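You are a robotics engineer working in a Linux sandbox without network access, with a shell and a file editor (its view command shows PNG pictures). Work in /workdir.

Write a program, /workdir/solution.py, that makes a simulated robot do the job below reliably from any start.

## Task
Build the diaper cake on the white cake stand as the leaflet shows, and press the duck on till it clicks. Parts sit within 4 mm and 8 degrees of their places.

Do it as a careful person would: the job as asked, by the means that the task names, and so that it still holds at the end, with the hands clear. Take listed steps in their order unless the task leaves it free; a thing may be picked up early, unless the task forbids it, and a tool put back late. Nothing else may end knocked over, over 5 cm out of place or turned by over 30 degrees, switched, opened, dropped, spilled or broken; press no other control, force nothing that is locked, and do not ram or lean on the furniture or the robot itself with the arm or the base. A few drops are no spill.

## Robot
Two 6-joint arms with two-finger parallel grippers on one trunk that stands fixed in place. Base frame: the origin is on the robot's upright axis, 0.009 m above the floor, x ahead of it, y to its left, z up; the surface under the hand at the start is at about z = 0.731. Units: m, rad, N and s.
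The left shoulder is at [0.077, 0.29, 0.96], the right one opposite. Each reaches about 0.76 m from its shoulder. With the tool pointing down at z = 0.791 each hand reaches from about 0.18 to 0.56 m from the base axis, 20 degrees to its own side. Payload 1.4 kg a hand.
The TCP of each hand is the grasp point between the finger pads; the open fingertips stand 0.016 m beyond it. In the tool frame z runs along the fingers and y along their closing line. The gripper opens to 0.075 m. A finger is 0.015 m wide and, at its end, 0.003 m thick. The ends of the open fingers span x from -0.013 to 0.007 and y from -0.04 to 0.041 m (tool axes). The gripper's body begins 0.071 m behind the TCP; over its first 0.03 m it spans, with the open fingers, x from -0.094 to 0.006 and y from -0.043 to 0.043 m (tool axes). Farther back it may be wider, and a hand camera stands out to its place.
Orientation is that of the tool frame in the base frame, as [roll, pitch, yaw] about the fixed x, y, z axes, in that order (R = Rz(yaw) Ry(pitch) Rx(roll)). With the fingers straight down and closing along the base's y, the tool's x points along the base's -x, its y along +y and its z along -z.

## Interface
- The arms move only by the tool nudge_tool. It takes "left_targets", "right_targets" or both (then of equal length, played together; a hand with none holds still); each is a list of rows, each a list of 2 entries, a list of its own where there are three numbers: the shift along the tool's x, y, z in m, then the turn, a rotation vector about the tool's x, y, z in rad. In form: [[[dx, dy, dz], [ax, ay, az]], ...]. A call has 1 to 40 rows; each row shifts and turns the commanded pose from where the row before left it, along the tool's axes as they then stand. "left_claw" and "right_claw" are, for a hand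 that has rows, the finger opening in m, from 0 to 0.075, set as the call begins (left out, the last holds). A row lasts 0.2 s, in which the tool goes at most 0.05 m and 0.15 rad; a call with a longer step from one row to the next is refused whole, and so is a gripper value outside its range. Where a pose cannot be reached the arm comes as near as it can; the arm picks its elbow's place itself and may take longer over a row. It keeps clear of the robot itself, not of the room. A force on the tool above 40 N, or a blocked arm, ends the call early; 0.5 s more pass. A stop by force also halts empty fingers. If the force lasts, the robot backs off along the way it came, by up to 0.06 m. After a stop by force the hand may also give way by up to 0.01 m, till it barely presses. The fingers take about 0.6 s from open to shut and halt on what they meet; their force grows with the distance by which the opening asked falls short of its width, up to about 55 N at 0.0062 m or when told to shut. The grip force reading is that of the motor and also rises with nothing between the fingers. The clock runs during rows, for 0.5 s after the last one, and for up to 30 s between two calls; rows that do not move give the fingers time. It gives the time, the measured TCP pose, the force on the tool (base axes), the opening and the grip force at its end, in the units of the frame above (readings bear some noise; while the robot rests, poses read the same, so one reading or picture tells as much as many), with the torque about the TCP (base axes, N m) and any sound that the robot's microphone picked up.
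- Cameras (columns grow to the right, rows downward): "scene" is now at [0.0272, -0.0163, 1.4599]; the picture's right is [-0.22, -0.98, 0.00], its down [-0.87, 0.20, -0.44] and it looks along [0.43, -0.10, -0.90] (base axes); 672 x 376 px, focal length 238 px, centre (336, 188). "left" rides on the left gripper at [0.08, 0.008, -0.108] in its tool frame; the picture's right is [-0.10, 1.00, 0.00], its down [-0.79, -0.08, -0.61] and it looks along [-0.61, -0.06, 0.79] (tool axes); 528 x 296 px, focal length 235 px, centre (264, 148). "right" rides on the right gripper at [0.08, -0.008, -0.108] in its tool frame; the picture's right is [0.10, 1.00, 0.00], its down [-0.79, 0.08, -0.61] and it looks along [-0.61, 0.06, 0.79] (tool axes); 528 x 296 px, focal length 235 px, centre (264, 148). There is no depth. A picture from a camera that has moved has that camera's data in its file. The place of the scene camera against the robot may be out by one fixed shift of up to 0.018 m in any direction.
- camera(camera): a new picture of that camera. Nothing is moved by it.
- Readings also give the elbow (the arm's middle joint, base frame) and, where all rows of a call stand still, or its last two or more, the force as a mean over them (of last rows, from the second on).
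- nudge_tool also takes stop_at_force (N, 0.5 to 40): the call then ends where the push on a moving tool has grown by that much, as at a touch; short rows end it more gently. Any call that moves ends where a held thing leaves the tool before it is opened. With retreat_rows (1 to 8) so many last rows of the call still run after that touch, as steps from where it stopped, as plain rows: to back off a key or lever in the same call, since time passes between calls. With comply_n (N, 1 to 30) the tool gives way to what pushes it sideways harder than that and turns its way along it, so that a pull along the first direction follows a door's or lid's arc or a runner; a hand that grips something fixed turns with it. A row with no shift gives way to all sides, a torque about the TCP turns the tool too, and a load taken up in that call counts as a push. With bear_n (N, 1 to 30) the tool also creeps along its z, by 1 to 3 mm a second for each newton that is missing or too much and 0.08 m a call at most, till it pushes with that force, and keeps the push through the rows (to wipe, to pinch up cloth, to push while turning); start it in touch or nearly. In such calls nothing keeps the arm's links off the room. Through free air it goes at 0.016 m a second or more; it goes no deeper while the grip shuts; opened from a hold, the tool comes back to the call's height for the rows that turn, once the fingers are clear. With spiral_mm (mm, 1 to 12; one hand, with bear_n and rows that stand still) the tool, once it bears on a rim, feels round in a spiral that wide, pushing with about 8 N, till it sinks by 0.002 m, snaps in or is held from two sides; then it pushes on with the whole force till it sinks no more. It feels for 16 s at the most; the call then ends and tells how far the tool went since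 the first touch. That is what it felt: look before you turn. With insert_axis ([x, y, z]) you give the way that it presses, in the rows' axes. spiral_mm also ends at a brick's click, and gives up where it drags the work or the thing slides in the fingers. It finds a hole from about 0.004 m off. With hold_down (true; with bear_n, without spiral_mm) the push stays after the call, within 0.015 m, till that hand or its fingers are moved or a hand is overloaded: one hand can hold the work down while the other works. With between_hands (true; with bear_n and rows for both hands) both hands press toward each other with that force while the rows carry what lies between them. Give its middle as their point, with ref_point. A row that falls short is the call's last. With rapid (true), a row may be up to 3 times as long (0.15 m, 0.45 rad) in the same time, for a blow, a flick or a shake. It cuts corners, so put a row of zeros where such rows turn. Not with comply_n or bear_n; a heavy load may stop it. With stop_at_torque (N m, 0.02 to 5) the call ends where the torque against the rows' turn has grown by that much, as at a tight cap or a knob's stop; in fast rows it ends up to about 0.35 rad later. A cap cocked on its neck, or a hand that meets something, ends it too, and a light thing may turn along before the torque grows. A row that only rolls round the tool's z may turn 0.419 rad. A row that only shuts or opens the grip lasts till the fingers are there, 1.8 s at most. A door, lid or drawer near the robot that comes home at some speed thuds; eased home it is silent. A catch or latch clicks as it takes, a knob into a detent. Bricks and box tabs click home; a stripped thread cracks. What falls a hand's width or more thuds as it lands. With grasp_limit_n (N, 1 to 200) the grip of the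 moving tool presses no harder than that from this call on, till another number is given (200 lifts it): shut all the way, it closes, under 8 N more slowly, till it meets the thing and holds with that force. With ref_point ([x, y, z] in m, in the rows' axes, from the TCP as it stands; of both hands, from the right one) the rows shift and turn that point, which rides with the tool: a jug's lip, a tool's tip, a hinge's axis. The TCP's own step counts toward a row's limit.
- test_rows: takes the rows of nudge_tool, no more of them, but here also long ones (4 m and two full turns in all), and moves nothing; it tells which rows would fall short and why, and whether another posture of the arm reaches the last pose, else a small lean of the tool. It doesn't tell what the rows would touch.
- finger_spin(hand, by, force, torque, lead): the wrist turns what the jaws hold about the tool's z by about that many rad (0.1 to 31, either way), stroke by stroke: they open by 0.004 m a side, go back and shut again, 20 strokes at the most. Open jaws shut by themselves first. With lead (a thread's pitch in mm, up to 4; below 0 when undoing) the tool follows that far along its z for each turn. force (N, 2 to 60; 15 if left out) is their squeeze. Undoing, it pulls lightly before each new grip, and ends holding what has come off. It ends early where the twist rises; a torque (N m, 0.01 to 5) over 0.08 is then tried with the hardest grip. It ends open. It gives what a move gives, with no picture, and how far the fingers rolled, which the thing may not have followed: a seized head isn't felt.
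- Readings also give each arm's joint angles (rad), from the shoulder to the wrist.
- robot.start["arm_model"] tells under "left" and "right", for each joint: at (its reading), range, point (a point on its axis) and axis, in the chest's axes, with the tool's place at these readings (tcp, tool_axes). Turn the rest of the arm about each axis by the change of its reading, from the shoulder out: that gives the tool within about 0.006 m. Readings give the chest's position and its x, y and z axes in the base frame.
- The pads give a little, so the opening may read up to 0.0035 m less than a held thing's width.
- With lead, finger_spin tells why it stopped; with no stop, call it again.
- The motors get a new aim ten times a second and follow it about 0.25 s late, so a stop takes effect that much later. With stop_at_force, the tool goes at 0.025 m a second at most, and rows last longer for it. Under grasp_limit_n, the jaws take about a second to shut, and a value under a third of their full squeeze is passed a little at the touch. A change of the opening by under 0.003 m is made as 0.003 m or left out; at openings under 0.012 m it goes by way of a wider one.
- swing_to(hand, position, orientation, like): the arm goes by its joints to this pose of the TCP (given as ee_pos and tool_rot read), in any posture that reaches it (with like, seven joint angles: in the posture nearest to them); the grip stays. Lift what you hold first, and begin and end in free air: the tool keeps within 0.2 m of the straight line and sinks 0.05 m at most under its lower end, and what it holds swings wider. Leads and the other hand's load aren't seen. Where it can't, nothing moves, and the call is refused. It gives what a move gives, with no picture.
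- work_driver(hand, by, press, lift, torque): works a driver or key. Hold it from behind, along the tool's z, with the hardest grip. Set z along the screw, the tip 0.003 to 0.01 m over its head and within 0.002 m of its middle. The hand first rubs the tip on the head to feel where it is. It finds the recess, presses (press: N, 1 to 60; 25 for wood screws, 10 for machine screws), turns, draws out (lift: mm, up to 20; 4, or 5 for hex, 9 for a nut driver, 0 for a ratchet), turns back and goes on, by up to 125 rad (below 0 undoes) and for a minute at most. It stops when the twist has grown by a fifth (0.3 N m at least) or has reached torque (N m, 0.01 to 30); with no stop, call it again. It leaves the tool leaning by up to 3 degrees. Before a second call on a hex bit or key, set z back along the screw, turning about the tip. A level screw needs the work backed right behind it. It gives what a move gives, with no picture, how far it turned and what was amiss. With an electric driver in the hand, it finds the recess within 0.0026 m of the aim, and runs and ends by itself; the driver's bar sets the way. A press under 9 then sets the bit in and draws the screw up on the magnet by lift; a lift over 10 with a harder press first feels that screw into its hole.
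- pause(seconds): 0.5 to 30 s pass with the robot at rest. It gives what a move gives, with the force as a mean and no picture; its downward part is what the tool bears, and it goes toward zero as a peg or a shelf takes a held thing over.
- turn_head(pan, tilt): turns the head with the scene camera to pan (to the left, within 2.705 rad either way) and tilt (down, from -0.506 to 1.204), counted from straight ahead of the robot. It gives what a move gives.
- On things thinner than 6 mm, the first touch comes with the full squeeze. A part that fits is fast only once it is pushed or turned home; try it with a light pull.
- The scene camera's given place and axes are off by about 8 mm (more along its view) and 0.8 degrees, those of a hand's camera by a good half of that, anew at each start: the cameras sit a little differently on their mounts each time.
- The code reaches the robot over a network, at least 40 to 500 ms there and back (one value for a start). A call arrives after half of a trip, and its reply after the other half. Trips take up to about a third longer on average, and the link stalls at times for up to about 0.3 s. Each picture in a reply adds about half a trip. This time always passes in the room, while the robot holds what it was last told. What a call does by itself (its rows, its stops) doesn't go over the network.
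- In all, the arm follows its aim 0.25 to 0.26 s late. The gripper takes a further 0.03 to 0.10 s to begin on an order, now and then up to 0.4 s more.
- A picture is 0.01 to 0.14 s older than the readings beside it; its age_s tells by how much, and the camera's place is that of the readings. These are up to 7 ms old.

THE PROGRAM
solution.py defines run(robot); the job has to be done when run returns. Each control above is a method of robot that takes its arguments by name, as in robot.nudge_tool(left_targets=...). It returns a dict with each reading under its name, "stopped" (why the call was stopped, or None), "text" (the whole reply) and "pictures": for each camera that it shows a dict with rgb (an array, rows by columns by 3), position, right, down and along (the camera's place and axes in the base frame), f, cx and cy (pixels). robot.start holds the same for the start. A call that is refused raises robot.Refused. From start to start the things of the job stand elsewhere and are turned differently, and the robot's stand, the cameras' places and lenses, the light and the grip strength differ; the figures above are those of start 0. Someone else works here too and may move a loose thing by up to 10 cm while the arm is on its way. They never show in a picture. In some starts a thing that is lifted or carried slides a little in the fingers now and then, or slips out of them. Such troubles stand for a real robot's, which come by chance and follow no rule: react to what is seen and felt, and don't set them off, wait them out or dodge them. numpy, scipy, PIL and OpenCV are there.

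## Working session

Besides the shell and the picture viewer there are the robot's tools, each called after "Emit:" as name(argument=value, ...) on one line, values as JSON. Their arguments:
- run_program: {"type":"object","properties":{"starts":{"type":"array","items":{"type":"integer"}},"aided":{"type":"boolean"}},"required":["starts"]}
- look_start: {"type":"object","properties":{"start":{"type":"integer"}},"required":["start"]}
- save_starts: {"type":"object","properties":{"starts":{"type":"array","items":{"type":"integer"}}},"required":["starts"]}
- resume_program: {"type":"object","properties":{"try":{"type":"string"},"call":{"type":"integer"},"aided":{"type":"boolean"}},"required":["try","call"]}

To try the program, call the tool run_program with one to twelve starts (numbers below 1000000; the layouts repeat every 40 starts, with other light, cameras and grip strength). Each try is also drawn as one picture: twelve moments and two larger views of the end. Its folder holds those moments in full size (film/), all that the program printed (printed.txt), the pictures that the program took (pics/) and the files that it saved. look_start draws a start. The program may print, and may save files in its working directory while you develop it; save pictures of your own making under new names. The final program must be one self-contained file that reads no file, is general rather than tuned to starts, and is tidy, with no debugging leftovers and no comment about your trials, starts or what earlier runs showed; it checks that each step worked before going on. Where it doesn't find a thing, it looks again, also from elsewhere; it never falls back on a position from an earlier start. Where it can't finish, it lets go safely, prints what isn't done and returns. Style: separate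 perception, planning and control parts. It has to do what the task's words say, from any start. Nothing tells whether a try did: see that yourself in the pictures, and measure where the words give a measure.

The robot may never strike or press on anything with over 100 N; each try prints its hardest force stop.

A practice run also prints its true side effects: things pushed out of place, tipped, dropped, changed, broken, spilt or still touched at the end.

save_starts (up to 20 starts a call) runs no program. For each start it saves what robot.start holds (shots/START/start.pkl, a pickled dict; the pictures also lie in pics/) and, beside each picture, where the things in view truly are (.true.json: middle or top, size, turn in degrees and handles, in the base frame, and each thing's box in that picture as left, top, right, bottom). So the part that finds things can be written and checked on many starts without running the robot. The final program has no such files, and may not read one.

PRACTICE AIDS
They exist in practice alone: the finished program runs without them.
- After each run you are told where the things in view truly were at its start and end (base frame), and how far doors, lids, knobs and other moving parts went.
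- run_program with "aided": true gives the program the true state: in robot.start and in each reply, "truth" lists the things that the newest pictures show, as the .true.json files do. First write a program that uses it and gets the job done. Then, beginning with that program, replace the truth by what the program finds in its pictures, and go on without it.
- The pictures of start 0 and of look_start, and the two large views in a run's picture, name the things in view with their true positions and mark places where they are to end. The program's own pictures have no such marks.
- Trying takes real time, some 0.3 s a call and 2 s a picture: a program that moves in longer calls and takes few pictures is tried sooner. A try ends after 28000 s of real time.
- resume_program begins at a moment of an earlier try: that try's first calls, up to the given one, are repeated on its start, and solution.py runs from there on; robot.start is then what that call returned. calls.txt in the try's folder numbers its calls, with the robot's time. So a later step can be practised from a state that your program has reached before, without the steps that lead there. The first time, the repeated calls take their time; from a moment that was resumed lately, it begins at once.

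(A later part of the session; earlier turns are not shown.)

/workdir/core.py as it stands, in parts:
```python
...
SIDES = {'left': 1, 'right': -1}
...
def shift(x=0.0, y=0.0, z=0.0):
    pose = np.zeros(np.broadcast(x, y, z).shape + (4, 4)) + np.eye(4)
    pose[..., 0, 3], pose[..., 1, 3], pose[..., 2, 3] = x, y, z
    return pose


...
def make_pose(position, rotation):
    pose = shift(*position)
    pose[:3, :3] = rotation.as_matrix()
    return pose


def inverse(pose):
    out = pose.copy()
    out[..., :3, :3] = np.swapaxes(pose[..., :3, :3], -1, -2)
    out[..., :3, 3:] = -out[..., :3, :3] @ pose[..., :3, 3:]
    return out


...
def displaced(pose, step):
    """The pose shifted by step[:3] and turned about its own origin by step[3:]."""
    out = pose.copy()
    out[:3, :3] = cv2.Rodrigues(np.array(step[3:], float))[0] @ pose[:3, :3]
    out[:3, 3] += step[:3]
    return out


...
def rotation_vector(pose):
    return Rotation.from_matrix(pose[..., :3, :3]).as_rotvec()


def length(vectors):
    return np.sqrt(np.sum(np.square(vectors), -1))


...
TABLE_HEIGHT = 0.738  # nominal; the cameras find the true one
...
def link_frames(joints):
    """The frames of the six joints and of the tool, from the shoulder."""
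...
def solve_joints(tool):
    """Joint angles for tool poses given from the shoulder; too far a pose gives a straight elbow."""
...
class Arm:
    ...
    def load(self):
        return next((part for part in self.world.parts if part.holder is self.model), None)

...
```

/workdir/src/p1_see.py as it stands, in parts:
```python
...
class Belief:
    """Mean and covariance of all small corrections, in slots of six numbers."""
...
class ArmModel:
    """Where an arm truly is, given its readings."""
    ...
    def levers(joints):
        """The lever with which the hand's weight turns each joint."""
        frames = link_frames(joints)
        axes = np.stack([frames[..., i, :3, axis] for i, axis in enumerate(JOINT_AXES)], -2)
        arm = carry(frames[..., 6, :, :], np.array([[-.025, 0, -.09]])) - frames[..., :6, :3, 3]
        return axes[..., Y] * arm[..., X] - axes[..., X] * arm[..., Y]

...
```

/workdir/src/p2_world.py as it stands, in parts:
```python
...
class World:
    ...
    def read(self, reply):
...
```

```bash
cat /tmp/bash_jobs.1000/07e60422843b/stdout; grep -h ^part /tmp/a.txt /tmp/b.txt | sed 's/cam.*//; s/  */ /g' | head -60
```

```text
    84 ended at 162 772
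    86 ended at 44 863
    88 ended at 146 738
    90 ended at 22 902
ARM 95 47 left ribbon held 157 0.70->0.99 [-0.6 -9.4  4.1] [ 0.5 -5.8 -4.7] cam [ 1.6  4.1 -5.4]
    95 ended at 86 718
ARM 96 179 left diaper held 346 0.11->0.83 [ 0.3  0.  -0.4] [ 0.8  0.7 -0.3] cam [ -9.9 -10.4  -2.8]
    96 ended at 218 979
ARM 97 292 left diaper held 444 0.25->0.97 [16.4  6.5  0.7] [ 2.9 -0.3 -0.7] cam [-10.   -5.7  -0.2]
ARM 97 296 left diaper held 448 0.28->0.97 [-5.4 -4.5 -1.3] [ 1.8  0.1 -1.2] cam [ 5.1  3.3 -0.7]
ARM 97 305 left diaper held 400 0.63->0.99 [ 1.5  0.  -1.1] [ 1.9  0.1 -1.2] cam [ 2.3  2.2 -0.3]
ARM 97 308 left diaper held 436 0.53->0.96 [ 4.   1.2 -1.3] [ 1.5 -0.4 -1.5] cam [-2.2 -1.4 -0.1]
ARM 97 317 left diaper held 398 0.65->0.99 [ 2.  -0.3 -0.9] [ 2.2 -0.1 -0.8] cam [ 1.9  1.4 -0.1]
ARM 97 339 left diaper  381 0.81->0.97 [ 2.2  0.8 -0.9] [ 2.   0.2 -0.9] cam [-1.  -0.2 -0.6]
ARM 97 351 left diaper held 438 0.28->0.97 [11.2  4.2 -2. ] [ 2.8 -0.3 -1.3] cam [-7.3 -4.2  1. ]
ARM 97 355 left diaper held 440 0.37->0.97 [-3.7 -3.3 -1.3] [ 2.2 -0.5 -1.8] cam [ 4.6  2.  -0.9]
ARM 97 366 left diaper held 392 0.63->0.98 [ 2.2 -0.4 -1.3] [ 2.3 -0.3 -1.1] cam [ 2.4  2.1 -0. ]
ARM 97 400 left diaper held 365 0.44->0.97 [10.5  5.5 -0.9] [ 1.3  0.1 -0.7] cam [-8.2 -4.6  0.7]
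ARM 97 405 left diaper held 363 0.37->0.98 [-4.2 -2.  -0.6] [ 1.2  0.4 -0.5] cam [ 4.2  2.1 -0.5]
ARM 97 415 left diaper held 369 0.76->0.97 [ 1.   0.6 -0.8] [ 1.5  1.2 -1.3] cam [ 2.7  1.5 -0.8]
ARM 97 500 left cake t  345 0.46->0.93 [ 3.2  0.3 -0.4] [ 3.2 -0.4 -0.4] cam [-1.9 -1.2 -0.1]
ARM 97 502 left cake t  367 0.26->0.95 [ 3.1 -0.5 -0.4] [ 3.2 -0.6 -0.4] cam [-3.3 -2.9 -0.1]
ARM 97 525 left cake t held 392 0.16->0.92 [ 1.6 -0.9 -1. ] [ 1.2 -1.2 -0.5] cam [4.3 5.5 3.8]
ARM 97 718 right duck t held 134 0.81->0.92 [ 1.3 -0.4  1.1] [ 4.  -2.  -6.6] cam [ 4.   0.3 -7.3]
ARM 97 736 right duck t  272 0.49->0.60 [ 207.1 -315.2  956. ] [ 206.6 -313.7  956. ] cam [-3.9 -0.6  8. ]
ARM 97 756 left None  150 0.12->0.83 None None cam [-3.9 -8.6  2.2]
ARM 97 758 left None  42 0.10->1.00 None None cam [1.7 4.4 0.5]
ARM 97 786 left None  148 0.11->0.84 None None cam [-3.9 -8.8  2.5]
ARM 97 788 left None  49 0.11->1.00 None None cam [ 1.6  4.1 -1.2]
ARM 97 816 left None  141 0.10->0.90 None None cam [-3.9 -8.6  2. ]
ARM 97 818 left None  53 0.05->1.00 None None cam [ 1.5  3.9 -1.3]
ARM 97 847 left None  140 0.09->0.90 None None cam [-3.9 -8.4  1.6]
ARM 97 849 left None  44 0.09->1.00 None None cam [1.7 4.2 0.3]
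ARM 97 877 left None  145 0.13->0.93 None None cam [-4.3 -9.2  1. ]
ARM 97 879 left None  44 0.09->1.00 None None cam [ 1.4  4.5 -0.1]
ARM 97 908 left None  135 0.10->0.93 None None cam [ -3.6 -10.5  -0.2]
ARM 97 910 left None  42 0.07->1.00 None None cam [1.7 4.4 0.6]
ARM 97 938 left None  148 0.10->0.93 None None cam [-3.9 -9.9  1.3]
ARM 97 940 left None  44 0.00->1.00 None None cam [0.3 2.9 0.2]
ARM 97 968 left None  147 0.11->0.92 None None cam [-4.4 -9.9  2.1]
ARM 97 970 left None  44 0.06->1.00 None None cam [ 1.5  3.7 -0.7]
ARM 97 998 left None  146 0.10->0.97 None None cam [-4.1 -8.3  0.6]
ARM 97 1000 left None  44 0.09->1.00 None None cam [ 1.5  4.4 -0.3]
ARM 97 1028 left None  147 0.12->0.97 None None cam [-3.7 -9.8  0.6]
ARM 97 1030 left None  44 0.00->1.00 None None cam [0.4 4.  0.4]
ARM 97 1058 left None  144 0.10->0.97 None None cam [-3.9 -8.8  1.3]
ARM 97 1060 left None  42 0.06->1.00 None None cam [1.3 4.6 0.1]
ARM 97 1088 left None  148 0.12->0.87 None None cam [-3.8 -8.6  2.3]
ARM 97 1090 left None  44 0.10->1.00 None None cam [ 1.5  3.2 -0.5]
    97 ended at 1101 1102
ARM 98 55 left ribbon held 230 0.26->0.52 [ -4.7  -1.4 -34.1] [ -9.8  -2.2 -18.5] cam [-0.1 -2.9  1. ]
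    98 ended at 59 779
ARM 99 142 right diaper held 403 0.78->0.96 [0.1 2.1 0.7] [1.  0.4 0.7] cam [ 1.  -1.4  0.1]
    99 ended at 164 761
HOLDER 103 451 left cake t held 80 0.64->0.90 [ 0.4 -0.1 -0. ] [-1.1  1.7  0.2] cam [-0.  0. -0.]
    103 ended at 472 696
    105 ended at 771 772
    134 ended at 745 746
/tmp/a.txt:2
/tmp/b.txt:7
part 88 84 left diaper held 142 0.84->0.99 [ 0.7 -0.6 -1.3] [ 2.5 -5.2 -1.1] 
part 95 83 left diaper held 39 0.28->0.94 [ 0.9 3.3 -32.2] [ 6.5 2.1 -43.9] 
part 103 360 scene cake t 131 0.02->0.98 [-75.8 15. -0.4] [ 2.1 -0.1 -0.4] 
part 103 386 scene cake s 171 0.30->1.00 [ -4.6 -11.3 -0.4] [ 2.5 0.4 -0.4] 
part 134 37 left ribbon held 137 0.33->0.56 [ -0.7 -3. -18.3] [ -5.2 -12. -8.3] 
part 134 37 left ribbon held 231 0.56->0.95 [ -5.2 -12. -8.3] [-1.3 3.3 0.7] 
part 134 146 left diaper held 149 0.79->0.99 [0.2 0.3 0.3] [ 0.2 -4.2 0.4] 
part 134 226 left diaper held 72 0.25->1.00 [ 0.2 -0.8 4.6] [ 1.4 -1.6 -0.1] 
part 134 362 left cake t 201 0.04->1.00 [-17. -66.8 -0.3] [ 0.1 0.3 -0.3] 
```

```bash
cd /workdir && cat > t_fl.py <<'E'
from tools import *
import re
def data(run,s,side):
    d=f'runs/{run:03d}_start{s}';log,looks=pickle.load(open(d+'/log.pkl','rb'));tr=open(d+'/trace.txt').read()
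    N={int(a):(int(b),float(c)) for a,b,c in re.findall(r'(\d+)   look \w+ all (\d+) ([\d.]+)',tr) if int(b)}
    arm=ArmModel(Belief(),side);Q=[];W=[];way=np.ones(6);tp=None;q=np.zeros(6)
    for n,kw,o in log:
        if side+'_ee_pos' in o:
            q=solve_joints(inverse(arm.nominal_shoulder)@shift(z=-TABLE_HEIGHT)@make_pose(o[side+'_ee_pos'],Rotation.from_euler('xyz',o[side+'_tool_rot'])))
            if tp is None: tp=q
            g=abs(q-tp)>.002;way=np.where(g,np.sign(q-tp),way);tp=np.where(g,q,tp)
        Q.append(q);W.append(way)
    out={}
    for i,name,pose,hid,shapes,truth in looks:
        S=[t for t in truth if t['name']=='cake stand']
        if name==side and S and N.get(i,(0,0))[0]>250 and N[i][1]>.85 and i not in out:
            out[i]=(Q[i-1],W[i-1],shift(*np.array(S[0]['centre'])-[0,0,.105+TABLE_HEIGHT]-shapes[0][1][:3,3])@pose)
    return arm,out
def fitm(arm,out,feat):
    Q,W,P=(np.array(a) for a in zip(*out.values()));F=feat(Q,W);M=inverse(arm.nominal_shoulder@link_frames(Q[0])[6])@P[0]
    def res(x,full=False):
        C=displaced(arm.nominal_shoulder,x[:6])@link_frames(Q+x[6:12]+(F*x[18:].reshape(-1,1,6)).sum(0))[:,6]@displaced(M,x[12:18])
        r=np.c_[((C-P)@[0,0,.2,1])[:,:3]*1e3,rotation_vector(C@inverse(P))*200]
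        return r if full else np.r_[r.ravel(),x/.03]
    x=least_squares(res,np.zeros(18+6*len(F))).x;return x,res(x,True)
if __name__=='__main__':
    arm,out=data(int(sys.argv[1]),sys.argv[2],sys.argv[3])
    x,r=fitm(arm,out,lambda Q,W:np.zeros((0,len(Q),6)))
    for (i,(q,w,P)),e in zip(out.items(),r):
        if int(sys.argv[4])<=i<=int(sys.argv[5]):print(i,q,(ArmModel.levers(q)[1:]*1e3).round(),''.join('+-'[int(a<0)] for a in w),e.round(1))
E
python t_fl.py 26 97 left 270 530
```

```text
270 [-0.7   0.65  1.46  0.93 -0.02  0.48] [398. 238.  -3.  10.  -1.] -++--+ [-1.2  1.4 -0.4  0.6 -0.4 -0.1]
275 [-0.7   0.6   1.32  1.13 -0.02  0.48] [396. 248.  -3.  10.  -1.] ---+-+ [-1.4  1.4  0.9  0.4 -0.6 -0.1]
280 [-0.1  -0.1   2.27  0.86 -0.02 -0.2 ] [208. 234.  -2.  -2.  -0.] +-+--- [-0.4  1.9  0.6  0.6  0.7  0.2]
288 [-0.1  -0.04  2.35  0.74 -0.02 -0.21] [207. 219.  -3.  -3.   0.] +--+++ [-0.9  0.5  0.4  0.3  1.3 -0.7]
292 [-0.6   0.89  0.82  1.34 -0.01 -0.3 ] [452. 247.  -4.  -4.   0.] -+-++- [ 9.7  6.4  0.7  0.3 -3.   3. ]
296 [-0.54  0.8   1.    1.23 -0.02 -0.26] [440. 251.  -1.  -4.   0.] +-+-++ [ 3.9  3.1  0.9  0.1 -0.7  1.3]
305 [-0.55  0.82  1.16  1.06 -0.01 -0.26] [439. 245.  -3.  -4.   0.] -+-+++ [ 0.2  0.8 -0.7  0.6  0.3  0.4]
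308 [-0.56  0.79  1.01  1.24 -0.01 -0.26] [437. 249.  -3.  -4.   0.] ---+-+ [ 1.4  0.9  1.3  0.6 -0.7  0.2]
317 [-0.55  0.81  1.18  1.04 -0.01 -0.26] [438. 246.  -2.  -4.   0.] +++--+ [-0.2  0.8 -0.7  0.4 -0.1  0.1]
320 [-0.56  0.78  1.03  1.23 -0.   -0.26] [435. 250.  -2.  -5.   0.] ---+++ [-0.8 -0.9  1.3  0.4 -1.9 -0.5]
329 [-0.56  0.8   1.2   1.03 -0.01 -0.27] [435. 246.  -2.  -4.   0.] +++--+ [-1.1  0.1 -0.2  0.8 -1.5  0.1]
334 [-0.55  0.78  0.99  1.26 -0.01 -0.26] [436. 250.  -2.  -4.   0.] +--+-+ [ 1.1  1.2  1.5  0.5 -2.8  0.4]
339 [-0.56  0.78  1.02  1.24 -0.02 -0.26] [436. 250.  -2.  -4.   0.] -++--+ [ 1.1  0.7  1.4  0.7 -2.1  0.7]
347 [-0.55  0.78  1.01  1.25 -0.03 -0.26] [436. 250.  -2.  -3.   0.] +--+-+ [ 1.4  2.1  1.6  0.9 -1.6  1.3]
351 [-0.59  0.88  0.83  1.32 -0.04 -0.3 ] [453. 249.  -1.  -3.  -0.] -+-+-- [ 9.5  6.6  1.   0.4 -2.9  3. ]
355 [-0.55  0.8   1.    1.23 -0.04 -0.27] [440. 252.  -1.  -2.  -0.] +-+--+ [ 3.9  3.   1.5  0.4 -1.4  1.1]
366 [-0.56  0.82  1.18  1.03 -0.03 -0.27] [439. 246.  -2.  -3.  -0.] +++-+- [-0.6  0.3 -0.7  0.3 -0.1 -0.1]
369 [-0.57  0.78  1.04  1.22 -0.03 -0.27] [436. 250.  -2.  -3.  -0.] ---+++ [-1.  -1.   1.2  0.3 -1.5 -0.6]
378 [-0.57  0.81  1.2   1.03 -0.04 -0.27] [436. 245.  -2.  -2.  -0.] +++--+ [-1.7  0.2 -0.5  0.7 -1.  -0.1]
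383 [-0.56  0.79  0.99  1.25 -0.04 -0.27] [437. 250.  -2.  -2.  -0.] +--+++ [ 0.8  0.4  1.2  0.3 -2.3  0.3]
388 [ 0.22 -0.25  2.4   0.88 -0.03  0.6 ] [175. 241.   2.  13.  -2.] +-+-++ [ 0.9  3.2  1.1  0.2  0.8 -0.5]
396 [ 0.21 -0.18  2.48  0.75 -0.03  0.6 ] [174. 223.  -1.  13.  -1.] ---++- [ 0.6  2.3  1.1  0.1  1.3 -1.2]
400 [-0.4   0.85  0.92  1.3  -0.01 -0.99] [452. 253.   1. -15.   1.] -+-++- [ 7.9  4.   0.9 -0.6 -2.   1.6]
405 [-0.39  0.73  1.1   1.19 -0.   -0.99] [436. 259.   7. -16.   2.] --+-+- [ 2.7  1.5  0.6 -0.4 -0.1  1.1]
415 [-0.4   0.75  1.28  1.    0.01 -0.99] [433. 252.   6. -16.   2.] --+-++ [-0.7 -1.5  0.7 -0.8  0.9 -0.3]
418 [-0.4   0.7   1.16  1.17  0.01 -0.99] [429. 258.   6. -16.   2.] ---+++ [-0.4 -1.6  0.8 -0.9  0.5 -0.5]
429 [-0.4   0.75  1.29  0.99  0.01 -0.99] [431. 251.   6. -16.   2.] +++--+ [-1.  -1.  -1.  -0.6  1.   0.2]
434 [-0.4   0.71  1.11  1.22  0.01 -0.99] [430. 257.   5. -17.   2.] +--+++ [ 1.1  0.2  0.6 -0.6  0.3  0.1]
463 [-0.17  0.26  2.31 -0.26  0.72  0.65] [344. 277.  93. -28.  -2.] -++--- [-0.2 -1.9 -0.8 -1.1  1.  -1.8]
472 [-0.52  0.39  1.45  1.16 -0.11  1.88] [378. 279.  27.  26.  -2.] -+-+-+ [ 0.4 -0.7 -0.7 -0.3  0.5 -1.3]
500 [-0.33  0.83  1.05  0.87  0.68  1.19] [494. 299.  48. -32.  -2.] -+--++ [ 7.6  3.3 -0.2 -0.8 -1.8  2. ]
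502 [-0.5   0.92  0.84  0.99  0.44  1.03] [510. 299.  48. -16.  -2.] -+-+-- [13.   6.6 -0.4 -1.  -3.1  4.2]
525 [ 0.09 -0.27  1.78  1.16  0.63  1.03] [229. 298.  57. -29.  -2.] -+-+++ [ 0.6  0.8  0.6 -0.6  1.4 -1.2]
530 [ 0.09 -0.27  1.78  1.16  0.63  1.03] [229. 298.  57. -29.  -2.] -+-+++ [ 0.5  0.7  0.6 -0.6  1.2 -1.1]
```

```bash
cd /workdir && cat > t_fl2.py <<'E'
from t_fl import *
import glob
for run in (25,26):
  for d in sorted(glob.glob(f'runs/{run:03d}_start*')):
    s=d.split('start')[-1]
    for side in SIDES:
        arm,out=data(run,s,side)
        if len(out)<15: continue
        x,r=fitm(arm,out,lambda Q,W:np.array([W]));e=length(r[:,:3]);k=e.argmax()
        if e.max()>3.5: print(run,s,side,len(out),f'rms {np.sqrt((e**2).mean()):.1f} max {e.max():.1f} n>4 {(e>4).sum()}',list(out)[k],list(out.values())[k][0],r[k].round(1))
log=pickle.load(open('runs/026_start97/log.pkl','rb'))[0]
for i in (290,295,304,307):
    o=[l[2] for l in log[:i] if 'left_ee_pos' in l[2]][-1];print(o['left_joint angles'],o['left_ee_pos'],o['left_contact_force'],o['left_elbow'])
E
python t_fl2.py
```

```text
25 102 left 60 rms 1.3 max 3.5 n>4 0 13 [-0.19  0.1   1.55  1.46  0.01 -0.01] [ 2.5 -1.7 -1.8  0.7  2.   0.6]
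25 104 left 74 rms 1.9 max 7.1 n>4 3 493 [-0.1   0.99  0.58  1.45  0.49  1.52] [ 4.   4.1  4.2 -0.  -3.   0.9]
25 104 right 50 rms 1.8 max 5.3 n>4 3 164 [ 0.47  1.13  0.8   0.21 -0.64 -0.33] [-3.6  3.8  0.5  0.1  0.6  0.5]
25 81 left 82 rms 1.3 max 4.9 n>4 1 15 [ 0.16  0.29  1.41  1.46 -0.    1.1 ] [ 4.8  1.1 -0.6  1.2  1.9 -1.6]
25 91 left 62 rms 1.4 max 3.5 n>4 0 13 [-0.34  0.1   1.55  1.45  0.01  0.01] [ 0.1 -3.  -1.9  1.2  1.1  2.1]
25 92 left 59 rms 1.0 max 3.7 n>4 0 13 [-0.56  0.1   1.55  1.45  0.01  0.  ] [-1.4 -2.8 -2.   2.   0.9  2.6]
25 94 left 58 rms 23.1 max 170.0 n>4 39 477 [-0.32  0.54  1.18  0.91  0.02  0.  ] [-127.  -112.9    0.9    0.3   -0.8    1.9]
26 105 right 27 rms 1.1 max 3.5 n>4 0 465 [ 0.33  1.17  0.87  0.25 -0.38 -0.28] [ 1.4 -2.9  1.4  0.2 -0.9 -0.8]
26 134 left 82 rms 1.2 max 3.8 n>4 0 395 [-0.3   1.2   0.67  0.58 -0.01  0.81] [ 0.8  2.9  2.3 -0.4 -1.1  0.6]
26 84 left 60 rms 0.9 max 3.9 n>4 0 326 [-0.78  0.98  0.97  0.18  0.25  0.2 ] [ 2.9  2.6  0.7 -0.5 -0.1  1. ]
26 88 left 64 rms 1.2 max 4.3 n>4 1 13 [-0.46  0.1   1.55  1.44  0.01  0.  ] [-1.6 -3.9 -0.5  2.4  1.3  2.7]
26 90 left 81 rms 1.3 max 5.8 n>4 1 15 [ 0.03  0.3   1.4   1.45 -0.01  1.1 ] [ 5.7  0.9  0.4  1.1  2.6 -2.3]
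26 90 right 77 rms 1.7 max 5.8 n>4 4 96 [0.43 1.29 0.62 0.4  0.02 0.07] [ 3.7  0.1  4.5 -0.1 -4.1 -0.6]
26 95 left 56 rms 1.1 max 4.2 n>4 2 558 [-0.52  1.05  1.18 -0.25  0.45  0.19] [-2.1 -2.9  2.2 -0.3 -1.4 -1.6]
26 96 left 93 rms 3.7 max 13.1 n>4 13 200 [-0.29  0.99  0.58  1.03  0.62  0.88] [ 9.1  8.2  4.7 -1.5 -4.4  1.7]
26 97 left 121 rms 2.9 max 14.7 n>4 8 502 [-0.5   0.92  0.84  0.99  0.44  1.03] [13.1  6.7 -0.  -1.  -3.2  4.2]
26 98 left 68 rms 1.1 max 4.8 n>4 1 84 [-0.45  1.04  0.55  1.39  0.53  1.32] [ 4.5  1.6  0.2 -0.2 -1.9  2.1]
26 99 left 50 rms 1.4 max 5.1 n>4 1 15 [-0.17  0.3   1.4   1.45 -0.    1.1 ] [ 5.  -0.7  0.9  1.2  2.5 -2.7]
26 99 right 83 rms 1.5 max 6.9 n>4 1 437 [-0.27  0.99  0.73  0.85 -0.3  -0.4 ] [ 3.7 -2.   5.5 -0.8 -3.6 -0.3]
[0.597, 0.888, 0.0, 0.819, 1.34, 1.585, 0.298] [0.4316, 0.035, 0.9091] [3.6, -3.0, -0.8] [0.2461, 0.174, 1.126]
[0.538, 0.799, 0.0, 0.998, 1.23, 1.588, 0.265] [0.4392, 0.064, 0.9034] [5.9, -3.6, -0.4] [0.2399, 0.1931, 1.1442]
[0.552, 0.822, 0.0, 1.162, 1.056, 1.58, 0.26] [0.4327, 0.0584, 0.8526] [-1.3, -0.5, 0.8] [0.2421, 0.188, 1.14]
[0.557, 0.791, 0.0, 1.009, 1.243, 1.581, 0.262] [0.4296, 0.0582, 0.905] [0.5, 0.0, -1.8] [0.236, 0.19, 1.146]
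```

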